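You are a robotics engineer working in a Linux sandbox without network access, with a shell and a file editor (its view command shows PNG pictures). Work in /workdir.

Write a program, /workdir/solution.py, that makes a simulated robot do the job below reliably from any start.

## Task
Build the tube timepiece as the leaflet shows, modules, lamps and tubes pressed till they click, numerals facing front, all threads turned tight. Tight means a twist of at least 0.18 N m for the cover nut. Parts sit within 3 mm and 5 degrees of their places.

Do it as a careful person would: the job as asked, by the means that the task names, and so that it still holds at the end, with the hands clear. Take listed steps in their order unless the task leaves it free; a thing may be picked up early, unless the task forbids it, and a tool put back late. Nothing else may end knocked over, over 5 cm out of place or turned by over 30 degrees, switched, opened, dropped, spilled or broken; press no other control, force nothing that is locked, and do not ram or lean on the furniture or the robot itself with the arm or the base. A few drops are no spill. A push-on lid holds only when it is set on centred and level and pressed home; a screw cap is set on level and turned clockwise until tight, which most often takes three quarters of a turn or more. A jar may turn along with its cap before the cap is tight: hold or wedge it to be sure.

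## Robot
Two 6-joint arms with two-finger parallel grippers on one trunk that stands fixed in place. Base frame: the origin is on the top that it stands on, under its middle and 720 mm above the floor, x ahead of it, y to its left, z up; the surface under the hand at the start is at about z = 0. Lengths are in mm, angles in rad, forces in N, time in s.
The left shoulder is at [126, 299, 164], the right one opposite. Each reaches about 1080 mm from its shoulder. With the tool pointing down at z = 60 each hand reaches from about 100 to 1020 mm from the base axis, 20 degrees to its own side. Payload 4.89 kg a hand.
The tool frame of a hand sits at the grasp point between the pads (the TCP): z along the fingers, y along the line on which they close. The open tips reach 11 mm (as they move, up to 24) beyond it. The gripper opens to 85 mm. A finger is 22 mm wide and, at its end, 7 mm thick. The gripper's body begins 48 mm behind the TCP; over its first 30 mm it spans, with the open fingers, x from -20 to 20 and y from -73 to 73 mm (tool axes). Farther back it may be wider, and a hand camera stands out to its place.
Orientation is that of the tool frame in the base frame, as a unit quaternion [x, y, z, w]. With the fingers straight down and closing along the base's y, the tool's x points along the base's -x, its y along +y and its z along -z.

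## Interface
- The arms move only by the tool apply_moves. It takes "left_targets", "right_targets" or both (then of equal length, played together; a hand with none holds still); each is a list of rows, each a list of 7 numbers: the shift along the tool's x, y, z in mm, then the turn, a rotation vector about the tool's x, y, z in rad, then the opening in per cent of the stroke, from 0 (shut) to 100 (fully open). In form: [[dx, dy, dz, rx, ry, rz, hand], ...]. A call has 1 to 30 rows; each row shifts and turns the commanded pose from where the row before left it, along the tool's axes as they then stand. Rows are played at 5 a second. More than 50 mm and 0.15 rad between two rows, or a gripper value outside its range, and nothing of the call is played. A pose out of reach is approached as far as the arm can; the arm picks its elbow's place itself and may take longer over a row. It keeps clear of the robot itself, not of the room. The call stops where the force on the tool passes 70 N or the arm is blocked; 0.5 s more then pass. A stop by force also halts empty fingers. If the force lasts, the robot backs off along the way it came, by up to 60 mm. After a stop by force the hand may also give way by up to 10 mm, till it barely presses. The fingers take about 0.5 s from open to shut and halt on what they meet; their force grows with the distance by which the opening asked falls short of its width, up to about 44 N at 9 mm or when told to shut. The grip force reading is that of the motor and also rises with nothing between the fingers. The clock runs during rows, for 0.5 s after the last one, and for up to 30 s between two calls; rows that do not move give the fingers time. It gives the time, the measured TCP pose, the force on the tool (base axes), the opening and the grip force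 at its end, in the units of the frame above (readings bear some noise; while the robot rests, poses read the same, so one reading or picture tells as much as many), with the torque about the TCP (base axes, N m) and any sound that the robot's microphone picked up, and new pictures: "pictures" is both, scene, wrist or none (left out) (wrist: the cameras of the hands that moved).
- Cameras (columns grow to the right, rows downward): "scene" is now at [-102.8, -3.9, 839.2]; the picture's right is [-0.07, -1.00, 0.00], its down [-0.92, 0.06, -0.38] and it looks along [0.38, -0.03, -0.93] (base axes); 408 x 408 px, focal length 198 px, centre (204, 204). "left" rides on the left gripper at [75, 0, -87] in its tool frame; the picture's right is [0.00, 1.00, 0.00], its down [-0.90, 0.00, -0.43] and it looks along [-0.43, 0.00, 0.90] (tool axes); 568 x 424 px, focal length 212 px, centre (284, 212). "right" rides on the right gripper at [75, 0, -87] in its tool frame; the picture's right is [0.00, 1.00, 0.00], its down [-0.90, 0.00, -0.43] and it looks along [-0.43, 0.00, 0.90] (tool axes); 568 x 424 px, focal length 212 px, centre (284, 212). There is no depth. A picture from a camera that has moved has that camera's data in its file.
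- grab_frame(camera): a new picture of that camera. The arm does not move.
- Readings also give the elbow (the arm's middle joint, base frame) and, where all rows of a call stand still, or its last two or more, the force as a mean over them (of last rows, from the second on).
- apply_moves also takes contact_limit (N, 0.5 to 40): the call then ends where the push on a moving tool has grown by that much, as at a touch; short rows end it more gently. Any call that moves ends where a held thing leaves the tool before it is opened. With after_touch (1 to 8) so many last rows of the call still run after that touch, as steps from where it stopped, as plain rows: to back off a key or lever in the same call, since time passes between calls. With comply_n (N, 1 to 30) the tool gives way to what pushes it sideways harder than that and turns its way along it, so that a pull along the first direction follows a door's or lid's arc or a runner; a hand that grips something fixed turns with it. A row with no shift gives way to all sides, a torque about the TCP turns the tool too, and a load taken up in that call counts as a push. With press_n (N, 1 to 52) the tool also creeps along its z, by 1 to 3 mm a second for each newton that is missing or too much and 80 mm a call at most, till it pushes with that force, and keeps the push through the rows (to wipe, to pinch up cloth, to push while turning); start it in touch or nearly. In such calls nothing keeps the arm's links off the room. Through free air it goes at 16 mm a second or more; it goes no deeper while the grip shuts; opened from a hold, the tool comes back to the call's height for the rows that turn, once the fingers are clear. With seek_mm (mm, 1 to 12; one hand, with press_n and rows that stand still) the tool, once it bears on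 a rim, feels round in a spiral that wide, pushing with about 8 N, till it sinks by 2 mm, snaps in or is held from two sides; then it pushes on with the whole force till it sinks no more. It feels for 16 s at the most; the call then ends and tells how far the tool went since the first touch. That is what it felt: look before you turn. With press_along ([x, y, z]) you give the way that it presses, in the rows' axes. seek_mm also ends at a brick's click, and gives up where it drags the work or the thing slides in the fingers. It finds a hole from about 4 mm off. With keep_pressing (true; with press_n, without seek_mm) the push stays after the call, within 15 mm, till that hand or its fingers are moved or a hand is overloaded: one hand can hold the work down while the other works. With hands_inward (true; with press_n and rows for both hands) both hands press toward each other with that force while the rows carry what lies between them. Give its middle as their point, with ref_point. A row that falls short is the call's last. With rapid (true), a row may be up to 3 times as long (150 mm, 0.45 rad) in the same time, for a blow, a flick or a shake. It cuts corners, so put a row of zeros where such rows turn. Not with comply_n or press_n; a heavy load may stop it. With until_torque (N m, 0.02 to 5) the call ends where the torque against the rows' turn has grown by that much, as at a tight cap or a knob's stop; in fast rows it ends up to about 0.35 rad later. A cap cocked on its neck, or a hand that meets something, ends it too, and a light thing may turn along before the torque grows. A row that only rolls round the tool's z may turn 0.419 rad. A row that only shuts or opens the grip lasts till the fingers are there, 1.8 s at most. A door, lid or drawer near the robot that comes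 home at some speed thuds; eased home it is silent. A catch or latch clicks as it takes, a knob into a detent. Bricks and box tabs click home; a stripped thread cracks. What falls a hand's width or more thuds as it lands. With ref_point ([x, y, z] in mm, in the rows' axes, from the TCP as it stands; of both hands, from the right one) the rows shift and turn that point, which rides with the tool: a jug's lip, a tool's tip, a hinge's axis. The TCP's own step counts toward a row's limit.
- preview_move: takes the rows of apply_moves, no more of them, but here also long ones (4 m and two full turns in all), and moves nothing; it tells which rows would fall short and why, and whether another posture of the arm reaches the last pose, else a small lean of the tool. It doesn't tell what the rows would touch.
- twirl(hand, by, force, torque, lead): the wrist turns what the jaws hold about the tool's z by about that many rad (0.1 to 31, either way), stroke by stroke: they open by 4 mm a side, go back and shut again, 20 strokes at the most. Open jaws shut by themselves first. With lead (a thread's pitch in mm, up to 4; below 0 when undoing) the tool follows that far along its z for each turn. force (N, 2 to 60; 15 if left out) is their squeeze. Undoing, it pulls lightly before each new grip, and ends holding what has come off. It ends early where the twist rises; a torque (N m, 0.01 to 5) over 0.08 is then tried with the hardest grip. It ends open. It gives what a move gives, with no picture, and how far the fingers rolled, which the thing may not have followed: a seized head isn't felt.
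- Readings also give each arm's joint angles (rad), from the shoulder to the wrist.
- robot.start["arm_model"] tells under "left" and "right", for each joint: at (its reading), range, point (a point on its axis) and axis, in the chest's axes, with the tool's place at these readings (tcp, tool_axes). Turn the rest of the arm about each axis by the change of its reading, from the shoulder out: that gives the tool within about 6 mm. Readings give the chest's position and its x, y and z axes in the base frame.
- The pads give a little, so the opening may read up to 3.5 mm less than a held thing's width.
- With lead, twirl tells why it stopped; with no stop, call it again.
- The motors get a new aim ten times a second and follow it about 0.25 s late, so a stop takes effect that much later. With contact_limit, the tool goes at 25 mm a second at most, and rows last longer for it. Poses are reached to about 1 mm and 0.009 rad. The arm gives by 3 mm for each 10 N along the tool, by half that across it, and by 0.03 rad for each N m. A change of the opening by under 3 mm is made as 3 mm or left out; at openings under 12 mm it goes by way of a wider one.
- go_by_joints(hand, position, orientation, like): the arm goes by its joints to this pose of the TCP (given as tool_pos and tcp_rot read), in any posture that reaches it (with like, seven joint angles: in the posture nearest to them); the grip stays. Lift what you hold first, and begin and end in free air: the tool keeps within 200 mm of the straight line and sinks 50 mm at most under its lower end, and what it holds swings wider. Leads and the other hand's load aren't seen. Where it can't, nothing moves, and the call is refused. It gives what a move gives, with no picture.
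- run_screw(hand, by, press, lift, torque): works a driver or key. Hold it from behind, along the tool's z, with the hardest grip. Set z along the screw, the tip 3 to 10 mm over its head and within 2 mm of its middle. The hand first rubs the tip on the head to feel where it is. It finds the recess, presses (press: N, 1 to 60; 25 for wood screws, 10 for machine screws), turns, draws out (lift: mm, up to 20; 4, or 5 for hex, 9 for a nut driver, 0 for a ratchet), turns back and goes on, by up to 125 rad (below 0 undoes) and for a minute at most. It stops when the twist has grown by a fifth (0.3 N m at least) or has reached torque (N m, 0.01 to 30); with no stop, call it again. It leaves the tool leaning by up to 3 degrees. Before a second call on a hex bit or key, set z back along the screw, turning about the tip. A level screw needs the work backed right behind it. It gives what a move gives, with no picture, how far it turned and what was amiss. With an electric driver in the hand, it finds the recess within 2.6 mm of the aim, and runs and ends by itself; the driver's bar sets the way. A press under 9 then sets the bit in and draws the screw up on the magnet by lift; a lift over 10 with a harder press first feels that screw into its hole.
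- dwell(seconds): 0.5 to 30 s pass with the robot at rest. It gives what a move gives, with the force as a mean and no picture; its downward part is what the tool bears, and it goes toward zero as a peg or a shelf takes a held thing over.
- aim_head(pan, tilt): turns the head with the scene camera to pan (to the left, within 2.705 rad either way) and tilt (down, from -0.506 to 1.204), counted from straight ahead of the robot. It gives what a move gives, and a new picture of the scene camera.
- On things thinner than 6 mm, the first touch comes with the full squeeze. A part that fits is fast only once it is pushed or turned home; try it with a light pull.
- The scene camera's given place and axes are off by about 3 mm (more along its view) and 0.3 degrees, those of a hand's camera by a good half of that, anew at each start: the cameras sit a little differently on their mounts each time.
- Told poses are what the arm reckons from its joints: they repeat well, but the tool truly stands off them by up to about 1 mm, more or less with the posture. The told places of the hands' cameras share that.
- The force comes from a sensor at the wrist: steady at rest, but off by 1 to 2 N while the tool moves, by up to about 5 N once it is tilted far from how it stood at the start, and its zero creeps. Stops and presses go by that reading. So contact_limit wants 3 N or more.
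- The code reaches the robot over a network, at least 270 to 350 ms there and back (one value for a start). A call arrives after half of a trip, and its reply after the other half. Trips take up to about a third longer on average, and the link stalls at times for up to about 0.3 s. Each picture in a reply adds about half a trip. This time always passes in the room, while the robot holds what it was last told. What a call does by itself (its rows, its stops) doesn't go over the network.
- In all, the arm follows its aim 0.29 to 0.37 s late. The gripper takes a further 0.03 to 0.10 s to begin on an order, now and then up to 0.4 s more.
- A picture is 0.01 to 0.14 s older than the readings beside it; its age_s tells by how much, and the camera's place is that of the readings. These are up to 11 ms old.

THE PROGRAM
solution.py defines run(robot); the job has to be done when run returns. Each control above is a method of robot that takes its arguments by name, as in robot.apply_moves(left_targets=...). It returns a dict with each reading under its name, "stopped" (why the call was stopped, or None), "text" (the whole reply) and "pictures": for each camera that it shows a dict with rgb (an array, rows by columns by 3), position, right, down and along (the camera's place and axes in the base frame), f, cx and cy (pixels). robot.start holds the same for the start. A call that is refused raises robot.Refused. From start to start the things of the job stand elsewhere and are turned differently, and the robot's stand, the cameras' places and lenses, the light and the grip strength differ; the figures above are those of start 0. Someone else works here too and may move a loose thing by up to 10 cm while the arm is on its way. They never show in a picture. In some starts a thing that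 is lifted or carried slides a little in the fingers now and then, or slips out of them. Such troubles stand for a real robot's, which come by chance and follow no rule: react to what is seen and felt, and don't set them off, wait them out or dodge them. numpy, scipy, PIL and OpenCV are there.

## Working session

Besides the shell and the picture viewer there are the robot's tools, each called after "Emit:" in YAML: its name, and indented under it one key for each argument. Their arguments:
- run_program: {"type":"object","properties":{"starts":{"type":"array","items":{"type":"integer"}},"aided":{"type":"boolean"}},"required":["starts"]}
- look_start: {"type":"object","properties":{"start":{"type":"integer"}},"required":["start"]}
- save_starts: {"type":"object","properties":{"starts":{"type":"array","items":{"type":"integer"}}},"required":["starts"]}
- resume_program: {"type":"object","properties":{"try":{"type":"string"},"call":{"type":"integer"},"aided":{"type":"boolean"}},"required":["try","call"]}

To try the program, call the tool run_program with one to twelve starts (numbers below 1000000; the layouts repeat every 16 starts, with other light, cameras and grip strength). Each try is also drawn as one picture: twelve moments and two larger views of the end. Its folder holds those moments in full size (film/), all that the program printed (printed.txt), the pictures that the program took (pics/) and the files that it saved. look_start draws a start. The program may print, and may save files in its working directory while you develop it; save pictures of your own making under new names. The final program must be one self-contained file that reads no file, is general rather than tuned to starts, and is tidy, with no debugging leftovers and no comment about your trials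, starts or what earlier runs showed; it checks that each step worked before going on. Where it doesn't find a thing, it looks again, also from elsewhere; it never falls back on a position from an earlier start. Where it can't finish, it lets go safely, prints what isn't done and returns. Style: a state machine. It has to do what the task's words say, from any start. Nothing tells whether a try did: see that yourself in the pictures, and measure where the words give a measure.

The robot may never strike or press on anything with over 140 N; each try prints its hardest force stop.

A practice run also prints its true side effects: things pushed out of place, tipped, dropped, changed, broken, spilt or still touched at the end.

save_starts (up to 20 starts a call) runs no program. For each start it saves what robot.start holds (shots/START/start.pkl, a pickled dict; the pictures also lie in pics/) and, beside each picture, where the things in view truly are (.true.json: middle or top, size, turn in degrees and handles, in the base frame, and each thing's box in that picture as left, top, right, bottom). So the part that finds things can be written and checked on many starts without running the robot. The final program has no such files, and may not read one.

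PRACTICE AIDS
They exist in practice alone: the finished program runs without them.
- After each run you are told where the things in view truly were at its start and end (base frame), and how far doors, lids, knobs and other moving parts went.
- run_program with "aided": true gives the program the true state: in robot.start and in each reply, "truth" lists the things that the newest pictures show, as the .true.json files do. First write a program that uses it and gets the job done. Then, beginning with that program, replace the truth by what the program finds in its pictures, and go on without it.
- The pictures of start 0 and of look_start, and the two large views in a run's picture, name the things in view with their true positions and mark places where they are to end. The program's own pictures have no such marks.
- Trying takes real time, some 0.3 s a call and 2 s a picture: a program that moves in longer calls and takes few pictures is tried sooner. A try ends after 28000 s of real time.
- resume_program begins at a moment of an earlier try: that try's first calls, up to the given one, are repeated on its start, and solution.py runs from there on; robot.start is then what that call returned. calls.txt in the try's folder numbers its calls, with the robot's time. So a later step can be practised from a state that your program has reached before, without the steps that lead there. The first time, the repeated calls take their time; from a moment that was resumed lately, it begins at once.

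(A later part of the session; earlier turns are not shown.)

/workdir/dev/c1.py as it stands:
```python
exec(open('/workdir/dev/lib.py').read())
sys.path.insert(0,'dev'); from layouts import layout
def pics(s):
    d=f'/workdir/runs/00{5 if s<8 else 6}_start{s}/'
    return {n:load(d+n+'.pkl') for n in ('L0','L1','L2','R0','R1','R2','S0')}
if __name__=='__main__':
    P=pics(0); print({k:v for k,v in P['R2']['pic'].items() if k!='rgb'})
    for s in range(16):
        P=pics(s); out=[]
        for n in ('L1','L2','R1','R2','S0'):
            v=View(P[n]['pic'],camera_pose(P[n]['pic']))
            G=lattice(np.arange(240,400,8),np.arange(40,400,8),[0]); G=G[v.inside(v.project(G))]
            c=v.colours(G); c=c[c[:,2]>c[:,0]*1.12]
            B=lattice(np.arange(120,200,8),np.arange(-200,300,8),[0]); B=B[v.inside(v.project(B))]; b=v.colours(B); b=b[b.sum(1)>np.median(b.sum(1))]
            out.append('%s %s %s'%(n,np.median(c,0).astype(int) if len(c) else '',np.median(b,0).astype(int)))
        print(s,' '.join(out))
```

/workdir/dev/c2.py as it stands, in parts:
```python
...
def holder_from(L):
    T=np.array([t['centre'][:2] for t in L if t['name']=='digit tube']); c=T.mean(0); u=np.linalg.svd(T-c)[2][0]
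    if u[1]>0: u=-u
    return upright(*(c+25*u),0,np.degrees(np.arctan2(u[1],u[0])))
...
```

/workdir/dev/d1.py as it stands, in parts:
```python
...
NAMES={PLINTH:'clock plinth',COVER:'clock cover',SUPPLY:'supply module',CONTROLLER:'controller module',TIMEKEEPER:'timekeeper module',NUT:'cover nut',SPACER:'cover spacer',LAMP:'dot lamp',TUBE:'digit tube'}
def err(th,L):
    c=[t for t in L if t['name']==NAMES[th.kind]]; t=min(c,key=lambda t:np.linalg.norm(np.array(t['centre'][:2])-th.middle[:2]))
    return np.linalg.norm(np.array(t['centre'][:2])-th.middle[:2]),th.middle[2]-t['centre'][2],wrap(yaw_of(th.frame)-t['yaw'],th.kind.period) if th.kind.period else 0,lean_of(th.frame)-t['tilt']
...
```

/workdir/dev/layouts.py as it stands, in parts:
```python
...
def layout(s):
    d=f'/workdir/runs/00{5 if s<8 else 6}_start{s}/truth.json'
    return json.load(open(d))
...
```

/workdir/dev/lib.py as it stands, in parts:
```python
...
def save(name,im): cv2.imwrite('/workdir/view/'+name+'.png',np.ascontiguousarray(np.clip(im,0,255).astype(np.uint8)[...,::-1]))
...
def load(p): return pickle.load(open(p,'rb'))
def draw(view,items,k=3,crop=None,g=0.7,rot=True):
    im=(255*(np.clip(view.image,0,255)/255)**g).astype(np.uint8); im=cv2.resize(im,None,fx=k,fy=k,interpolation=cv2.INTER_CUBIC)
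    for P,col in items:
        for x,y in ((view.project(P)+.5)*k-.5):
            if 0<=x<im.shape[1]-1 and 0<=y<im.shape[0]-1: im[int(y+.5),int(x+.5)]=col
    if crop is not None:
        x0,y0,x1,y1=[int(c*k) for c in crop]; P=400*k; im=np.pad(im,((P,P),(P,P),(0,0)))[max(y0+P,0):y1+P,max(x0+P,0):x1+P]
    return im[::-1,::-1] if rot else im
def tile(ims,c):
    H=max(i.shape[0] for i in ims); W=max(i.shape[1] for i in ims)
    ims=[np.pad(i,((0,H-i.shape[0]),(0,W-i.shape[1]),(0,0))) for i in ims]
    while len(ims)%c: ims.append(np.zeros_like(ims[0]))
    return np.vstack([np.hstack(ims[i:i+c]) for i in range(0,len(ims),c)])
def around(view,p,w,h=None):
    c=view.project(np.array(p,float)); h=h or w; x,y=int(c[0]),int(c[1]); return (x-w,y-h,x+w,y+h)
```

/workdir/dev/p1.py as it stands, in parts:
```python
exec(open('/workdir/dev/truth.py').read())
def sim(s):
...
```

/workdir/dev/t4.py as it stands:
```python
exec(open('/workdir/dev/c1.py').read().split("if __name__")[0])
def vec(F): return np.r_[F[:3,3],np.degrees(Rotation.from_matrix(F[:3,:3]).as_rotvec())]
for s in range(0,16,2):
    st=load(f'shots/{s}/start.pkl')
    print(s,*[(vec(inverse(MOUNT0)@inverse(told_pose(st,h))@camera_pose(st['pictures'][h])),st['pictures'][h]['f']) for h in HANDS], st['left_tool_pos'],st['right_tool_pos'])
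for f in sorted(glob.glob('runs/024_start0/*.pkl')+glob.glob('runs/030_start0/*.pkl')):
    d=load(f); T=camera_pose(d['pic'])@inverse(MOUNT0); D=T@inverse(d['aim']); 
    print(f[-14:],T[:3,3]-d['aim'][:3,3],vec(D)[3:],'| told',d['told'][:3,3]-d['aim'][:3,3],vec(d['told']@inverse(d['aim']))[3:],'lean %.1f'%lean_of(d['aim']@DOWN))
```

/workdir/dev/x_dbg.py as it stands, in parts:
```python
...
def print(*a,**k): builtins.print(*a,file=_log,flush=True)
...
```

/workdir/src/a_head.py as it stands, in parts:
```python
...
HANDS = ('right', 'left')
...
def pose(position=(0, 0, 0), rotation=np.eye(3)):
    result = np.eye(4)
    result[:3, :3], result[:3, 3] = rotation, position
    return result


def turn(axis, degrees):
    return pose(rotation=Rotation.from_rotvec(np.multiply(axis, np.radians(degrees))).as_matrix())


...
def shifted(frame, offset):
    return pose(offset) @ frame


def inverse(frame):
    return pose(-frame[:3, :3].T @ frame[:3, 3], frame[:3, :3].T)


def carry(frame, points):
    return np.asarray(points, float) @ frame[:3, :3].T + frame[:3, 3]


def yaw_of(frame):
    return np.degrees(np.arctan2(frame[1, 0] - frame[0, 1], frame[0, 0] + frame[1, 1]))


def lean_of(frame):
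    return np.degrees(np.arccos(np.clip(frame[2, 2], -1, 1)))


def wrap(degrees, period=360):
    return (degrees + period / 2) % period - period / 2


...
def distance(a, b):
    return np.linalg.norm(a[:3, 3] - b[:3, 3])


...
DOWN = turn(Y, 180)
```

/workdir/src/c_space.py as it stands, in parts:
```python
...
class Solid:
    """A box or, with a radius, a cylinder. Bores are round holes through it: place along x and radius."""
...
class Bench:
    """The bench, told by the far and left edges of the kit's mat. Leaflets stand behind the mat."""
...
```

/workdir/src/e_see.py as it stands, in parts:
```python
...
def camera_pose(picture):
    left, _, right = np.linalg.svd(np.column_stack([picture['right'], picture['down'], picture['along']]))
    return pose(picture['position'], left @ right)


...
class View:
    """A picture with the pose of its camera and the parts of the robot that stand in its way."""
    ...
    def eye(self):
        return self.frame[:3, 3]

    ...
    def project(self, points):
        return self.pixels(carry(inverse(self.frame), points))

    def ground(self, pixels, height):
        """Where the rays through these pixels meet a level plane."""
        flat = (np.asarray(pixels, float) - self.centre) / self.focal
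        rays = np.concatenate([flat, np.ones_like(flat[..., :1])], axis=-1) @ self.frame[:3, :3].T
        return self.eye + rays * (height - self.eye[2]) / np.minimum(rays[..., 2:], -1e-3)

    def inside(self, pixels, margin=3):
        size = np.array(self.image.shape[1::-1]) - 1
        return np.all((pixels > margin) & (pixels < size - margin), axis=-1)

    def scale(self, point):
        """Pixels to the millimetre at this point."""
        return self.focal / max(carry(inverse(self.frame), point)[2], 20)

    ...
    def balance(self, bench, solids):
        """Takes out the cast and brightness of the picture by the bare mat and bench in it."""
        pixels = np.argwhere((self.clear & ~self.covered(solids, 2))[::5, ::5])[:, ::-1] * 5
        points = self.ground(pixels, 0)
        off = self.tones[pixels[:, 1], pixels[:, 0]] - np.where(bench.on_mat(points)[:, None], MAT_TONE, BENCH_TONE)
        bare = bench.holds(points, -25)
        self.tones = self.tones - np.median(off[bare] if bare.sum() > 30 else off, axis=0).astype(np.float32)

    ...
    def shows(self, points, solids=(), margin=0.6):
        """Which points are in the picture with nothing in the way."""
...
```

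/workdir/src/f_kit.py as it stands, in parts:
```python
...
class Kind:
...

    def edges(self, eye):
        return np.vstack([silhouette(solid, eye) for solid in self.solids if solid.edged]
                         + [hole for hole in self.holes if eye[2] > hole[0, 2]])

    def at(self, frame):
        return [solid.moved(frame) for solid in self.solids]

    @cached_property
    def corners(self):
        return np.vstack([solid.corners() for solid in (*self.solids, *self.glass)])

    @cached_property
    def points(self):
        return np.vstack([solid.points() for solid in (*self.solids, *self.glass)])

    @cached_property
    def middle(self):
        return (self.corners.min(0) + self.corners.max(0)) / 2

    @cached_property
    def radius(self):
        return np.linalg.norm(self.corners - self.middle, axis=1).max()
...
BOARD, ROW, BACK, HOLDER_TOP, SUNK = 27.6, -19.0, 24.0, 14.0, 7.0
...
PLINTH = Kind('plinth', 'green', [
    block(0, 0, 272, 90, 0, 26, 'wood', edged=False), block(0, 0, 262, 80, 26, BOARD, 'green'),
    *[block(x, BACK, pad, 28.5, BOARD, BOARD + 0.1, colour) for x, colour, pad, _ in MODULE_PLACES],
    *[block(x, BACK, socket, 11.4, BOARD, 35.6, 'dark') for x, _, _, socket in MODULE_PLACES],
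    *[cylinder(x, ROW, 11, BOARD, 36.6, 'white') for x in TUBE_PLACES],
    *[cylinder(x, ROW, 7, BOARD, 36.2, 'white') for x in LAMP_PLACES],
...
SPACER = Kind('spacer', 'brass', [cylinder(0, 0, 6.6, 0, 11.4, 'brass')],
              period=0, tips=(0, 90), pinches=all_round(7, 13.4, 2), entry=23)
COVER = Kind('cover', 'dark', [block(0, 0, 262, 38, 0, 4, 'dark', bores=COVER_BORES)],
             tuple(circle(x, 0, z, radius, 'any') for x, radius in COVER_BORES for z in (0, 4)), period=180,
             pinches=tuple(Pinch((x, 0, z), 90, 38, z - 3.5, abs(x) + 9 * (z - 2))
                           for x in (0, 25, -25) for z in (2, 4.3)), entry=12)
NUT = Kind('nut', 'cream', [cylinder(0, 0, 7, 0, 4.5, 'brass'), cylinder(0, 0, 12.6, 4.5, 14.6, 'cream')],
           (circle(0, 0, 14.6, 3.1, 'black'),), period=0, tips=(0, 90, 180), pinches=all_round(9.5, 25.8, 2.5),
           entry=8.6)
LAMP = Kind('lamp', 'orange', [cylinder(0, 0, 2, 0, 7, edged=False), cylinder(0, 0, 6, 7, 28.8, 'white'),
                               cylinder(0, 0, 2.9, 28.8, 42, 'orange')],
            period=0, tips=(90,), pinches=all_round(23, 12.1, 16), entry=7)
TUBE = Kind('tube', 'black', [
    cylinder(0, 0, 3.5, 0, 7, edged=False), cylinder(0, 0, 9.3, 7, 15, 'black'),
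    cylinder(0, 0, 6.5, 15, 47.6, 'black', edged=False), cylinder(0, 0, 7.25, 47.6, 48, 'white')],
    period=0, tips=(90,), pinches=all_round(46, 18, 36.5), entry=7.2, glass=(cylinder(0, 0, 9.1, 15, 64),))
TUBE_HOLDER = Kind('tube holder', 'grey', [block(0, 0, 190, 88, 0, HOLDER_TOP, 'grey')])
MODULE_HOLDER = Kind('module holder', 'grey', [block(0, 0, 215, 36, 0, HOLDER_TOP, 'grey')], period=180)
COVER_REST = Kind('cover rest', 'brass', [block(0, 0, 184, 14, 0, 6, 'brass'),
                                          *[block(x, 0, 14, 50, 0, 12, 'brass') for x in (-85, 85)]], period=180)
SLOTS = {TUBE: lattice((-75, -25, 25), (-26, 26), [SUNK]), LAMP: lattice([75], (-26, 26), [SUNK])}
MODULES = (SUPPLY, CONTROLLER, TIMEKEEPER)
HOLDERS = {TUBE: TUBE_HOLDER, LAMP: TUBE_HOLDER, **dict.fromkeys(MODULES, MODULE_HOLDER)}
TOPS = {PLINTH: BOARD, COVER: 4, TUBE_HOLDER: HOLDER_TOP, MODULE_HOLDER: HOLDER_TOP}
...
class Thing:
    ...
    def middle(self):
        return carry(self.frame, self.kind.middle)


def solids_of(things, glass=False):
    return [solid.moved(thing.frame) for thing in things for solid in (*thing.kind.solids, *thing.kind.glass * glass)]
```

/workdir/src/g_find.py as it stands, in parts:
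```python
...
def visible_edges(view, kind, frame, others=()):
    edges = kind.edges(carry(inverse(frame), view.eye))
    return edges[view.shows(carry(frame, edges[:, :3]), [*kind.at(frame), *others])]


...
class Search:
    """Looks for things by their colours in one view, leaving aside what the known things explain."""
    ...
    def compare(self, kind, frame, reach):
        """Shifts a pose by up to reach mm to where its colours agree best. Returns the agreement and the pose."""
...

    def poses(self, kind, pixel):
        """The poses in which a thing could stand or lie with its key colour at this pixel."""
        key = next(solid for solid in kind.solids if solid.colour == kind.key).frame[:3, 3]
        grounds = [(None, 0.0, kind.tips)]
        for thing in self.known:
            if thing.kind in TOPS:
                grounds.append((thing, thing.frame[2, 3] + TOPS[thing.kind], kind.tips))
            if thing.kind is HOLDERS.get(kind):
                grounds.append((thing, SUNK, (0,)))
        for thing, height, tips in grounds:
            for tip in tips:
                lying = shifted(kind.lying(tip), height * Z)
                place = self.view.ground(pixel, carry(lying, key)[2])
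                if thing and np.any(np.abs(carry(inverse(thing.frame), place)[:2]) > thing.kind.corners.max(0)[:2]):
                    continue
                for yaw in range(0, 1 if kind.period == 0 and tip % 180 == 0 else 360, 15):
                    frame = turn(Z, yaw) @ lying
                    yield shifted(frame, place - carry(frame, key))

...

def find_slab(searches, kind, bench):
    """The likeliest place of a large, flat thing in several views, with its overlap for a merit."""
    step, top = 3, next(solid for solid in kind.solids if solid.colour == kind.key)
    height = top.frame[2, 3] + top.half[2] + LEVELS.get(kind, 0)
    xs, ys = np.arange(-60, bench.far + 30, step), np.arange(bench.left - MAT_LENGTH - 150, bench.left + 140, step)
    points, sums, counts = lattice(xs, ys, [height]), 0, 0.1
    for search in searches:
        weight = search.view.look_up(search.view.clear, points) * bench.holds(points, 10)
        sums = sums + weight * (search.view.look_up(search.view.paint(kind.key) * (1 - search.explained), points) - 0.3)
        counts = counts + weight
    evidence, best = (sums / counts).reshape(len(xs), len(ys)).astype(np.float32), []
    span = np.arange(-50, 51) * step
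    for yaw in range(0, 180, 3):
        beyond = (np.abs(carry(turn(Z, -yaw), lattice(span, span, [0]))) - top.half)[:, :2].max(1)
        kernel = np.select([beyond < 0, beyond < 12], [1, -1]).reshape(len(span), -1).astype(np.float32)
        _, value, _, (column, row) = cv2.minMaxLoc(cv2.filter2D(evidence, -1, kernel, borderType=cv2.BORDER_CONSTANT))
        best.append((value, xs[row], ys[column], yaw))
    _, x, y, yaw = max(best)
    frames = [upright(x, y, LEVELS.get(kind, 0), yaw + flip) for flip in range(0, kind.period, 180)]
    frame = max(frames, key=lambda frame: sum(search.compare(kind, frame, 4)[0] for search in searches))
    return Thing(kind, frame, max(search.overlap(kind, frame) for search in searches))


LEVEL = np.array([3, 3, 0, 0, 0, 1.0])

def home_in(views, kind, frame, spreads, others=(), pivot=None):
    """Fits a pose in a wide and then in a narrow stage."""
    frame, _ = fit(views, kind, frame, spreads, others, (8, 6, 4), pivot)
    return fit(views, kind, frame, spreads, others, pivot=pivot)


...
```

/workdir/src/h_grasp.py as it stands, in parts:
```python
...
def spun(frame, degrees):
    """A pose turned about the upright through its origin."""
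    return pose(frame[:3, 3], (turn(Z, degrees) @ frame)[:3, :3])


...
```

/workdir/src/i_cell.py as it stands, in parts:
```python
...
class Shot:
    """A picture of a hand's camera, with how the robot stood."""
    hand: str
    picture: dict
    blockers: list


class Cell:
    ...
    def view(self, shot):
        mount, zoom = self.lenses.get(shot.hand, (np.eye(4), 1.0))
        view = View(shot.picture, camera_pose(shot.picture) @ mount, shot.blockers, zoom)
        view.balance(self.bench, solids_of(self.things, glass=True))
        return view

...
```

```bash
cd /workdir && python - <<'E'
p='src/g_find.py'; s=open(p).read()
a=s.index("    def poses(self, kind, pixel):"); b=s.index("def find_slab")
s=s[:a]+'''    def guesses(self, kind, pixel):
        """For each way in which a thing could rest with its key colour at this pixel, the pose that suits best."""
        grounds = [(None, 0.0, kind.tips)]
        for thing in self.known:
            if thing.kind in TOPS:
                grounds.append((thing, thing.frame[2, 3] + TOPS[thing.kind], kind.tips))
            if thing.kind is HOLDERS.get(kind):
                grounds.append((thing, SUNK, (0,)))
        for thing, height, tips in grounds:
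            for tip in tips:
                lying = shifted(kind.lying(tip), height * Z)
                place = self.view.ground(pixel, carry(lying, kind.keynote)[2])
                if thing and np.any(np.abs(carry(inverse(thing.frame), place)[:2]) > thing.kind.corners.max(0)[:2]):
                    continue
                frames = [turn(Z, yaw) @ lying for yaw in range(0, 1 if kind.period == 0 and tip % 180 == 0 else 360, 15)]
                yield max((self.compare(kind, shifted(frame, place - carry(frame, kind.keynote)), kind.radius / 3)
                           for frame in frames), key=lambda result: result[0])


'''+s[b:]
s+='''

def sight_of(view, thing, solids):
    """How much a view has to say about a thing: little if it is far off, nothing if it is hidden."""
    points = carry(thing.frame, thing.kind.middle + (thing.kind.corners - thing.kind.middle) / 2)
    seen = view.shows(points[points[:, 2] >= np.median(points[:, 2])], solids).mean()
    return min(view.scale(thing.middle), 1.3) ** 2 * max(2 * seen - 1, 0)


def judge(searches, kind, frame, solids, free=False):
    """Refines a rough pose in the views that show it best, and gives it a merit by its colours and edges."""
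    weights = np.array([sight_of(search.view, Thing(kind, frame), solids) for search in searches])
    chosen = [index for index in np.argsort(-weights)[:3] if weights[index] > 0.2 * weights.max()]
    if not chosen:
        return Thing(kind, frame)
    standing = kind.period == 0 and abs(frame[2, 2]) > 0.99
    spreads = (3, 3, 2 * free, 8 * free, 8 * free, 0 if standing else 8)
    frame, share = home_in([searches[index].view for index in chosen], kind, frame, spreads, solids)
    overlap = np.average([searches[index].overlap(kind, frame) for index in chosen], weights=weights[chosen])
    return Thing(kind, frame, (overlap + share) / 2)


def find_parts(views, bench, known, kind, near=None, within_mm=np.inf):
    """The parts of a kind that the views show besides the known things, the surest first."""
    searches, solids, found, tried = [Search(view, bench, known) for view in views], solids_of(known), [], []
    spots = [(search, pixel, search.view.ground(pixel, kind.keynote[2])) for search in searches
             for pixel in search.spots(kind)]
    for search, pixel, place in sorted(spots, key=lambda spot: -spot[0].view.scale(spot[2])):
        if near is not None and np.linalg.norm((place - near)[:2]) > within_mm:
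            continue
        if any(np.linalg.norm(search.view.project(thing.middle) - pixel) < kind.radius * search.view.scale(place)
               for thing in found) or sum(np.linalg.norm(place - other) < 12 for other in tried) > 1:
            continue
        tried.append(place)
        guesses = sorted(search.guesses(kind, pixel), key=lambda guess: -guess[0])
        things = [judge(searches, kind, frame, solids) for value, frame in guesses[:5] if value > 0.4 * guesses[0][0]]
        best = max(things, key=lambda thing: thing.merit + 0.06 * (lean_of(thing.frame) < 1), default=None)
        if DEBUG: print('     ',kind.name,place.round(),' '.join('%.2f(z%.0f t%.0f y%.0f)'%(t.merit,t.frame[2,3],lean_of(t.frame),yaw_of(t.frame)) for t in things))
        if best and best.merit > SURE and all(np.linalg.norm(best.middle - thing.middle) > 10 for thing in found):
            found.append(best)
    return sorted(found, key=lambda thing: -thing.merit)
DEBUG=False
'''
s=s.replace("LEVEL = np.array([3, 3, 0, 0, 0, 1.0])","LEVEL, SURE = np.array([3, 3, 0, 0, 0, 1.0]), 0.45")
open(p,'w').write(s)
p='src/f_kit.py'; s=open(p).read()
s=s.replace('''    @cached_property
    def radius(self):''','''    @cached_property
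    def keynote(self):
        """The middle of the part of it that has the key colour."""
        return next(solid for solid in self.solids if solid.colour == self.key).frame[:3, 3]

    @cached_property
    def radius(self):''')
open(p,'w').write(s)
E
cat > dev/shots.py <<'E'
exec(open('/workdir/dev/truth.py').read())
KINDS={k.name:k for k in (PLINTH,COVER,TUBE_HOLDER,MODULE_HOLDER,COVER_REST,*MODULES,NUT,SPACER,LAMP,TUBE)}
def rundir(s): return sorted(glob.glob('/workdir/runs/*_start%d'%s))[-1] if isinstance(s,int) else '/workdir/runs/'+s
def things_of(d):
    out=[]
    for n,F,m,seat in d['things']:
        t=Thing(KINDS[n],F,m); t.seat=seat; out.append(t)
    return out
def shotview(d,lenses=None,things=None):
    M,z=(lenses or d['lenses']).get(d['hand'],(np.eye(4),1))
    v=View(d['pic'],camera_pose(d['pic'])@M,[Solid(*b) for b in d['blockers']],z); v.balance(Bench(*d['bench']),solids_of(things_of(d) if things is None else things,True)); return v
def shots(s): return [load(f) for f in sorted(glob.glob(rundir(s)+'/s[0-9]*.pkl'))]
def edge_items(v,things,col=(255,255,0)): return [(carry(t.frame,visible_edges(v,t.kind,t.frame,solids_of([o for o in things if o is not t]))[:,:3]),col) for t in things]
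E
cat > dev/d2.py <<'E'
exec(open('/workdir/dev/shots.py').read())
DEBUG='-v' in sys.argv
for s in [int(a) for a in sys.argv[1:] if a!='-v']:
    D=shots(s); L=layout(s%16); b=Bench(*D[-1]['bench']); V=[shotview(d,D[-1]['lenses'],things_of(D[-1])) for d in D]; known=things_of(D[-1])[:1]; out=[]; t0=time.time()
    for kind in (COVER,TUBE_HOLDER,MODULE_HOLDER):
        S=[Search(v,b,known) for v in V]; th=find_slab(S,kind,b); m0=th.merit; th=judge(S,kind,th.frame,solids_of(known)); known.append(th)
        if kind is COVER: known.append(Thing(COVER_REST,shifted(th.frame,-12*Z)))
        if kind in NAMES: out.append('%s %.2f %.2f e%.1f y%.1f'%(kind.name,m0,th.merit,err(th,L)[0],err(th,L)[2]))
        elif kind is TUBE_HOLDER:
            sc=[sum(x.overlap(TUBE,F@pose(p)) for x in S for p in SLOTS[TUBE]) for F in (th.frame,spun(th.frame,180))]
            if sc[1]>sc[0]: th.frame=spun(th.frame,180)
            H=holder_from(L); out.append('th %.2f %.2f e%.1f y%.1f %s'%(m0,th.merit,distance(H,th.frame),wrap(yaw_of(H)-yaw_of(th.frame)),np.round(sc)))
        else: out.append('mh %.2f %.2f %s %.0f'%(m0,th.merit,th.frame[:2,3],yaw_of(th.frame)))
    print(s,' | '.join(out),'%.1fs'%(time.time()-t0))
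    H=known[3].frame; T=[Thing(TUBE,H@pose(p)) for p in SLOTS[TUBE]]; S=[Search(v,b,known) for v in V]
    F=[judge(S,TUBE,t.frame,solids_of(known+[o for o in T if o is not t])) for t in T]; known+=F
    print('     tube',' '.join('%.2f(e%.1f)'%(t.merit,err(t,L)[0]) for t in F),'%.1fs'%(time.time()-t0))
    for kind in (*MODULES,NUT,LAMP,SPACER):
        F=find_parts(V,b,known,kind); known+=F[:2]
        print('    ',kind.name[:6],' '.join('%.2f%s'%(th.merit,'(F%d,%d)'%tuple(th.middle[:2]) if err(th,L)[0]>10 else '(e%.0f z%.0f y%.0f t%.0f)'%err(th,L) if np.abs(err(th,L)/np.array([2,1.5,4,5])).max()>1 else '') for th in F)[:230],'%.1fs'%(time.time()-t0))
E
python dev/d2.py 16 -v; python dev/d2.py 18 19 20 21
```

```text
16 cover 0.81 0.59 e1.4 y0.2 | th 0.83 0.64 e5.8 y0.1 [12. 13.] | mh 0.63 0.57 [ 412.74 -252.2 ] 90 2.6s
     tube 0.55(e1.7) 0.74(e1.2) 0.55(e1.5) 0.65(e1.2) 0.55(e0.6) 0.65(e0.3) 3.2s
      supply module [ 256. -479.    8.] 0.59(z0 t0 y92) 0.41(z19 t180 y0) 0.59(z2 t38 y89) 0.34(z16 t125 y-74) 0.33(z16 t125 y91)
     supply 0.59 4.1s
      controller module [ 404. -254.    8.] 0.00(z0 t0 y-90) 0.62(z7 t0 y-92) 0.52(z14 t0 y-93) 0.00(z2 t38 y-105) 0.45(z16 t38 y-97)
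     contro 0.62 5.4s
      timekeeper module [ 410. -180.    8.] 0.43(z0 t0 y-93) 0.75(z7 t0 y-92) 0.51(z14 t0 y-89) 0.00(z17 t180 y0) 0.38(z17 t125 y-124)
     timeke 0.75 6.6s
      nut [ 240. -157.   10.] 0.79(z0 t0 y0) 0.54(z13 t90 y-134) 0.47(z15 t180 y0)
      nut [379. -51.  10.] 
      nut [367. -50.  10.] 
      nut [ 289. -327.   10.] 
      nut [196.  14.  10.] 
      nut [ 309. -213.   10.] 0.87(z0 t0 y0) 0.46(z15 t180 y0) 0.47(z13 t90 y147)
      nut [ 305. -278.   10.] 
      nut [152. -51.  10.] 
      nut [ 288. -323.   10.] 
      nut [ 313. -280.   10.] 
      nut [347. -44.  10.] 
      nut [231. 100.  10.] 
      nut [344. -46.  10.] 
      nut [398. 128.  10.] 
      nut [400. 127.  10.] 
      nut [356. 130.  10.] 
      nut [371. 130.  10.] 
      nut [378. -41.  10.] 
     nut 0.87 0.79 7.9s
      lamp [301. 277.  35.] 0.75(z7 t0 y0) 0.00(z6 t90 y165) 0.09(z20 t90 y166)
      lamp [360. 283.  35.] 0.71(z7 t0 y0) 0.00(z6 t90 y165) 0.23(z20 t90 y163)
      lamp [360. 428.  35.] 0.12(z6 t90 y92) 0.06(z20 t90 y86)
      lamp [361. 437.  35.] 0.01(z6 t90 y105)
     lamp 0.75 0.71 9.0s
      spacer [220. 204.   6.] 
      spacer [160. -32.   6.] 
      spacer [155. -15.   6.] 
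      spacer [259. 144.   6.] 
      spacer [257. 123.   6.] 
      spacer [105.  49.   6.] 
      spacer [271. 155.   6.] 
      spacer [ 288. -324.    6.] 0.70(z-0 t0 y0) 0.65(z7 t90 y116)
      spacer [293. 174.   6.] 
      spacer [ 311. -277.    6.] 0.64(z7 t90 y147) 0.74(z-0 t0 y0)
      spacer [281. 153.   6.] 
      spacer [222. 218.   6.] 
      spacer [107.  48.   6.] 
      spacer [212. 203.   6.] 
      spacer [97. 29.  6.] 
      spacer [87. 11.  6.] 
      spacer [97. 26.  6.] 
      spacer [118.  56.   6.] 
      spacer [198.  25.   6.] 
      spacer [291. 164.   6.] 
      spacer [199.  29.   6.] 
      spacer [84. 16.  6.] 
     spacer 0.74 0.70 9.8s
18 cover 0.71 0.65 e0.3 y0.2 | th 0.83 0.57 e4.4 y0.2 [8. 8.] | mh 0.71 0.61 [384.9  -64.39] 84 2.5s
     tube 0.49(e1.0) 0.69(e0.7) 0.56(e1.0) 0.69(e0.8) 0.51(e0.5) 0.67(e0.7) 3.0s
     supply 0.81 3.7s
     contro 0.59 4.4s
     timeke 0.73 5.7s
     nut 0.82 0.67 6.8s
     lamp 0.76 0.70(F293,424) 7.6s
     spacer 0.69 0.66 8.3s
19 cover 0.80 0.71 e0.9 y0.2 | th 0.81 0.71 e2.8 y-0.2 [12. 15.] | mh 0.45 0.44 [ 410.02 -213.62] 93 2.5s
     tube 0.43(e1.5) 0.72(e1.4) 0.61(e1.4) 0.73(e1.3) 0.58(e1.6) 0.60(e1.4) 3.0s
     supply 0.79 4.0s
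     contro 0.62 6.3s
     timeke 0.70 8.5s
     nut 0.72(e2 z-1 y0 t0) 0.64(e3 z-1 y0 t0) 9.8s
     lamp 0.64(e3 z-1 y0 t0) 0.55 11.0s
     spacer 0.77(e2 z-0 y0 t0) 0.74(e3 z-0 y0 t0) 11.8s
20 cover 0.77 0.71 e0.7 y0.1 | th 0.86 0.67 e0.8 y0.2 [16. 18.] | mh 0.56 0.31 [425.86 -37.29] 88 2.2s
     tube 0.50(e1.4) 0.59(e1.5) 0.51(e0.4) 0.50(e0.8) 0.66(e0.5) 0.60(e0.8) 2.9s
     supply 0.55(e5 z-8 y-0 t0) 5.1s
     contro 0.46(e9 z-8 y-0 t0) 6.4s
     timeke  9.7s
     nut 0.75 0.69 11.1s
     lamp 0.77 0.66 11.7s
     spacer 0.87 0.87 12.4s
21 cover 0.82 0.71 e2.3 y0.3 | th 0.83 0.64 e3.7 y-1.7 [8. 9.] | mh 0.38 0.31 [438.55 -47.51] 85 2.2s
     tube 0.31(e1.9) 0.47(e0.9) 0.50(e1.1) 0.60(e1.2) 0.58(e1.0) 0.66(e1.2) 2.8s
     supply 0.56(e6 z-8 y-1 t0) 4.0s
     contro 0.58(F374,-282) 5.9s
     timeke 0.60(e10 z-8 y1 t0) 7.0s
     nut 0.78 0.77 8.2s
     lamp 0.72 0.65 8.9s
     spacer 0.82 0.82 9.7s
```

```bash
cd /workdir && cat > dev/t8.py <<'E'
exec(open('/workdir/dev/shots.py').read())
for s in (16,18):
    for d in shots(s):
        T=camera_pose(d['pic'])@inverse(MOUNT0); E=inverse(d['aim'])@T
        print(d['hand'],(T-d['aim'])[:3,3],np.degrees(Rotation.from_matrix(E[:3,:3]).as_rotvec()),Rotation.from_matrix(d['aim'][:3,:3]).as_euler('xyz',degrees=True))
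E
python dev/t8.py; grep -l "rotvec\|quant" dev/*.py | head -20; sed -n 1,30p dev/e10.py | cut -c1-220
```

```text
left [-1.09  0.47  0.14] [-0.12  0.07 -0.16] [180.  -2.  30.]
left [ 0.05  0.93 -0.18] [ 0.    0.03 -0.09] [180.  15.  30.]
left [-0.06  0.84  0.11] [-0.06 -0.26 -0.18] [180.  15. -30.]
left [-0.18  0.61 -0.18] [ 0.3   0.11 -0.1 ] [180.   8. 150.]
left [0.23 0.95 0.01] [-0.17  0.1   0.08] [180.  -2. 150.]
left [-0.77  0.74 -0.15] [-0.03 -0.17  0.01] [180.  -2. 150.]
right [ 0.07  0.25 -0.28] [-0.25  0.02  0.11] [180.  -2. 150.]
right [0.07 0.26 0.32] [ 0.22  0.02 -0.03] [180.   3.  75.]
right [-0.3   0.7   0.24] [-0.13 -0.07 -0.01] [-180.    3. -120.]
right [0.41 0.24 0.13] [ 0.04 -0.36 -0.12] [180.   8. -45.]
right [-0.13  0.74  0.15] [-0.1  -0.01  0.01] [180.  -2. -90.]
right [ 0.18  0.34 -0.21] [ 0.08  0.12 -0.26] [-180.   -2. -120.]
left [ 0.44 -0.11 -0.08] [-0.05 -0.22  0.02] [180.  -2.  75.]
left [0.11 0.34 0.26] [ 0.03 -0.16 -0.2 ] [-180.    3. -165.]
left [ 0.39  0.66 -0.06] [-0.19 -0.21 -0.22] [-180.    3. -120.]
left [0.2  0.38 0.1 ] [-0.04  0.06 -0.08] [180.   8. -15.]
left [0.21 0.89 0.15] [ 0.12 -0.09  0.01] [180.  -2. 150.]
left [0.4  0.37 0.26] [-0.09  0.06 -0.06] [180.  -2. 150.]
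left [0.51 0.6  0.26] [ 0.04  0.06 -0.05] [180.  -2. 150.]
right [ 0.52 -0.51  0.02] [ 0.04 -0.07  0.04] [180.  -2. 150.]
right [0.38 0.11 0.41] [-0.16  0.04 -0.11] [180.  15. 165.]
right [0.42 0.14 0.53] [ 0.24 -0.13 -0.11] [180.   3. -90.]
right [ 0.8  -0.25 -0.11] [-0.08  0.06  0.14] [180.   8.  -0.]
right [ 0.17 -0.09 -0.01] [ 0.09 -0.12 -0.04] [180.  -2. -90.]
dev/base.py
dev/e16.py
dev/e4.py
dev/e5.py
dev/e6.py
dev/e7.py
dev/t4.py
dev/t5.py
dev/t8.py
dev/x_body.py
def run(robot):
    b=Bot(robot); h='right'
    b.move('left',[250,470,330])
    P=frame(188,87,-124)
    # controller: closing axis along v => tool yaw = module yaw
    b.move(h,[380,-100,265]); b.move(h,[405,-255,150],down(-92+180),g=30,tag='above')
    b.move(h,[405,-255,50],tag='near'); b.look(h,'a0')
    b.move(h,[405,-255,30],step=2,contact_limit=4,tag='touch')
    b.move(h,g=0,tag='shut'); b.look(h,'a1')
    b.move(h,d=[0,0,15],step=5,tag='lift'); b.move(h,d=[0,0,80],tag='lift'); b.look(h,'a2')
    b.move(h,P(0,25,130),down(-124+180),tag='over')
    b.move(h,P(0,25,76),tag='near'); b.look(h,'a3')
    b.move(h,P(0,25,58),step=1,contact_limit=5,tag='ins')
    b.move(h,still=8,press_n=20,tag='p20')
    b.move(h,still=8,press_n=45,tag='p45'); b.look(h,'a4')
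    b.move(h,g=36,tag='open'); b.move(h,d=[0,0,60],g=85); b.look(h,'a5')
    print(b.last['text'])
```

```bash
cd /workdir && cat > dev/t8.py <<'E'
exec(open('/workdir/dev/shots.py').read())
rv=lambda F:np.degrees(Rotation.from_matrix(F[:3,:3]).as_rotvec())
R=[];Pp=[]
for s in (16,18,19,20,21):
    D=shots(s)
    for h in HANDS:
        E=[inverse(d['aim'])@camera_pose(d['pic'])@inverse(MOUNT0) for d in D if d['hand']==h]
        r=np.array([rv(e) for e in E]); p=np.array([(d['aim']@e-d['aim'])[:3,3] for e,d in zip(E,[d for d in D if d['hand']==h])])
        print(s,h,r.mean(0),r.std(0),p.mean(0),p.std(0))
D=[load('runs/010_start0/cal%02d.pkl'%k) for k in range(17,29)]
for d in D:
    T=camera_pose(d['pic'])@inverse(MOUNT0); print(T[:3,3],Rotation.from_matrix(T[:3,:3]).as_euler('xyz',degrees=True))
d=shots(16)[0]; print({k:v for k,v in d['pic'].items() if k!='rgb'})
E
python dev/t8.py; cat dev/e16.py | cut -c1-240
```

```text
16 right [-0.02 -0.05 -0.05] [0.15 0.15 0.12] [0.05 0.42 0.06] [0.23 0.21 0.23]
16 left [-0.01 -0.02 -0.08] [0.15 0.14 0.09] [-0.3   0.76 -0.04] [0.47 0.17 0.14]
18 right [ 0.02 -0.04 -0.02] [0.14 0.08 0.1 ] [ 0.46 -0.12  0.17] [0.21 0.24 0.25]
18 left [-0.02 -0.07 -0.08] [0.09 0.12 0.09] [0.32 0.45 0.13] [0.14 0.29 0.14]
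19 right [-0.01 -0.05  0.03] [0.2  0.16 0.09] [ 0.67 -0.33  0.12] [0.45 0.33 0.3 ]
19 left [-0.06 -0.15  0.03] [0.12 0.12 0.19] [ 0.97  0.61 -0.07] [0.38 0.35 0.13]
20 right [-0.03 -0.05 -0.07] [0.15 0.12 0.06] [ 0.71 -0.57  0.2 ] [0.15 0.15 0.34]
20 left [-0.04 -0.02 -0.1 ] [0.07 0.08 0.06] [ 0.68  0.07 -0.11] [0.24 0.18 0.28]
21 right [ 0.07 -0.03  0.11] [0.07 0.05 0.16] [-0.69  0.56  0.26] [0.23 0.29 0.35]
21 left [-0.02  0.02  0.14] [0.1  0.09 0.12] [-0.66 -0.09  0.23] [0.42 0.5  0.3 ]
[201.03  86.58  90.56] [-179.91    0.27   55.83]
[200.2   87.86  90.08] [-180.      0.29  101.47]
[200.16  87.98  89.78] [179.9    0.29 146.03]
[199.94  88.2   89.68] [ 179.96   -0.02 -169.21]
[199.85  88.18  90.25] [ 179.9     0.04 -123.91]
[199.68  88.02  90.14] [179.86   0.1  -78.95]
[200.68  89.14 101.26] [179.89   0.05 -49.46]
[202.15  89.73 100.93] [179.55   0.4  -49.48]
[199.17  87.45 140.78] [-179.97    0.21  146.19]
[200.08  87.47 140.69] [ 179.96   -0.09 -168.59]
[199.49  87.97 139.47] [ 179.93   -0.02 -124.05]
[199.48  87.72 139.25] [179.93   0.04 -78.85]
{'position': array([226.9, 112.7, 322.8]), 'right': array([ 0.5 , -0.86,  0.  ]), 'down': array([-0.79, -0.46,  0.4 ]), 'along': array([-0.34, -0.2 , -0.92]), 'f': 212.1, 'cx': 284.0, 'cy': 212.0, 'age_s': 0.087}
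import re,json
def run(robot):
    b=Bot(robot); h='right'
    b.move('left',[250,470,330])
    b.move(h,[300,-100,200])
    out=[]
    for g in (85,20):
      b.move(h,g=g)
      for z in (60,130):
        for az in (0,-50,-100,50):
            row=[]
            for yaw in (-90,-45,0,45,90,135,180):
                a=np.radians(az); d=np.array([np.cos(a),np.sin(a),0])
                p0,R0=b.cmd[h]; R=down(yaw); rows=[]
                pts=[(np.array([250,-100,200.]),down(yaw/2)),(d*200+[0,0,z],R)]+[(d*r+[0,0,z],R) for r in range(190,20,-10)]
                for p,R1 in pts:
                    rows.append([*map(float,R0.T@(p-p0)),*map(float,Rot.from_matrix(R0.T@R1).as_rotvec()),g/.85]); p0,R0=p,R1
                t=robot.preview_move(right_targets=rows)['text']
                m=re.search(r'\(row (\d+): (.*?); short by ([\d.]+) mm and ([\d.]+)',t)
                if m:
                    k=int(m[1]); row.append('%d%s'%(200-10*(k-2)+float(m[3]) if k>2 else -1,m[2][-4:])); out.append(dict(g=g,z=z,az=az,yaw=yaw,k=k,short=float(m[3]),why=m[2]))
                else: row.append('ok')
            print(g,z,az,row)
    json.dump(out,open('prev.json','w'))
    print(set(o['why'] for o in out))
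```

```bash
cd /workdir && cat > dev/t8.py <<'E'
exec(open('/workdir/dev/shots.py').read())
A=[];E=[]
for s in (16,18,19,20,21):
    for d in shots(s): A.append(d['aim'][:3,:3]); E.append((camera_pose(d['pic'])@inverse(MOUNT0))[:3,:3])
A=Rotation.from_matrix(A); E=Rotation.from_matrix(E); D=Rotation.from_matrix(DOWN[:3,:3]); DX=Rotation.from_euler('x',180,degrees=True)
print('none',np.degrees((A.inv()*E).as_rotvec()).std(0))
res=[]
for nm,f,g in (('abs',lambda R:R,lambda R:R),('RDi',lambda R:R*D.inv(),lambda R:R*D),('DiR',lambda R:D.inv()*R,lambda R:D*R),('RDX',lambda R:R*DX.inv(),lambda R:R*DX)):
    for st in (np.radians(.5),.009,.0087,.01,.0088):
        Q=g(Rotation.from_rotvec(np.round(f(A).as_rotvec()/st)*st)); res.append((np.degrees((Q.inv()*E).as_rotvec()).std(),nm,'rv',st))
        Q=g(Rotation.from_quat(np.round(f(A).as_quat()/st*2)*st/2)); res.append((np.degrees((Q.inv()*E).as_rotvec()).std(),nm,'q',st))
        for o in ('xyz','XYZ','zyz','ZYZ','zxz','yxz','YXZ'):
            Q=g(Rotation.from_euler(o,np.round(f(A).as_euler(o)/st)*st)); res.append((np.degrees((Q.inv()*E).as_rotvec()).std(),nm,o,st))
for r in sorted(res)[:6]: print(r)
print(repr(shots(16)[0]['pic']['right'].tolist()))
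E
python dev/t8.py 2>/dev/null; grep -n "" dev/t4.py | cut -c1-200 | head -30
```

```text
none [0.13 0.12 0.14]
(np.float64(0.13326739772422388), 'RDi', 'ZYZ', np.float64(0.008726646259971648))
(np.float64(0.13326739772422388), 'RDi', 'zyz', np.float64(0.008726646259971648))
(np.float64(0.13326739772422394), 'RDi', 'zxz', np.float64(0.008726646259971648))
(np.float64(0.13326739772422402), 'DiR', 'ZYZ', np.float64(0.008726646259971648))
(np.float64(0.13326739772422402), 'DiR', 'zyz', np.float64(0.008726646259971648))
(np.float64(0.13326739772422422), 'RDX', 'zxz', np.float64(0.008726646259971648))
[0.5023, -0.8647, 0.0021]
1:exec(open('/workdir/dev/c1.py').read().split("if __name__")[0])
2:def vec(F): return np.r_[F[:3,3],np.degrees(Rotation.from_matrix(F[:3,:3]).as_rotvec())]
3:for s in range(0,16,2):
4:    st=load(f'shots/{s}/start.pkl')
5:    print(s,*[(vec(inverse(MOUNT0)@inverse(told_pose(st,h))@camera_pose(st['pictures'][h])),st['pictures'][h]['f']) for h in HANDS], st['left_tool_pos'],st['right_tool_pos'])
6:for f in sorted(glob.glob('runs/024_start0/*.pkl')+glob.glob('runs/030_start0/*.pkl')):
7:    d=load(f); T=camera_pose(d['pic'])@inverse(MOUNT0); D=T@inverse(d['aim']); 
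8:    print(f[-14:],T[:3,3]-d['aim'][:3,3],vec(D)[3:],'| told',d['told'][:3,3]-d['aim'][:3,3],vec(d['told']@inverse(d['aim']))[3:],'lean %.1f'%lean_of(d['aim']@DOWN))
```

```bash
cd /workdir && ls runs/024_start0/*.pkl runs/023_start0/*.pkl runs/031_start0/*.pkl | xargs -n1 basename | tr '\n' ' '; cat > dev/m1.py <<'E'
exec(open('/workdir/dev/shots.py').read())
ims=[]
for f in sorted(glob.glob('runs/024_start0/*.pkl')+glob.glob('runs/023_start0/*.pkl')):
    d=load(f); v=View(d['pic'],camera_pose(d['pic'])); p=np.array([306,373,30.])
    if v.inside(v.project(p),60) and v.scale(p)>0.8 and 'scene' not in f:
        w=v.eye-p; print(f,np.linalg.norm(w).round(),'slant %.0f az %.0f'%(np.degrees(np.arccos(w[2]/np.linalg.norm(w))),np.degrees(np.arctan2(w[1],w[0]))))
        ims.append(draw(v,[],3,around(v,p,110,70)))
save('a',tile(ims[:6],2))
E
python dev/m1.py
```

```text
back.pkl cov0.pkl cov1.pkl mods0.pkl mods1.pkl mods2.pkl stud0.pkl stud1.pkl top.pkl lamp2.pkl lamp_h0.pkl lamp_h1.pkl lamp_h2.pkl lamp_h3.pkl nut0.pkl nut2.pkl sup0.pkl sup1.pkl sup2.pkl tube0.pkl tube1.pkl tube2.pkl tube3.pkl tube4.pkl tube5.pkl tube6.pkl tube_h0.pkl tube_h1.pkl tube_h2.pkl tube_h3.pkl p13.pkl p62.pkl runs/023_start0/stud1.pkl 253.0 slant 75 az -82
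runs/024_start0/lamp2.pkl 262.0 slant 67 az -67
runs/024_start0/lamp_h0.pkl 196.0 slant 17 az -26
runs/024_start0/lamp_h3.pkl 196.0 slant 17 az -26
runs/024_start0/tube0.pkl 205.0 slant 57 az -82
runs/024_start0/tube1.pkl 194.0 slant 64 az -110
runs/024_start0/tube2.pkl 193.0 slant 19 az -159
runs/024_start0/tube3.pkl 212.0 slant 30 az -77
runs/024_start0/tube4.pkl 193.0 slant 20 az 69
runs/024_start0/tube5.pkl 215.0 slant 32 az -41
runs/024_start0/tube6.pkl 212.0 slant 9 az -45
runs/024_start0/tube_h0.pkl 191.0 slant 12 az 35
runs/024_start0/tube_h1.pkl 132.0 slant 18 az 35
runs/024_start0/tube_h2.pkl 132.0 slant 18 az 35
runs/024_start0/tube_h3.pkl 191.0 slant 12 az 35
```

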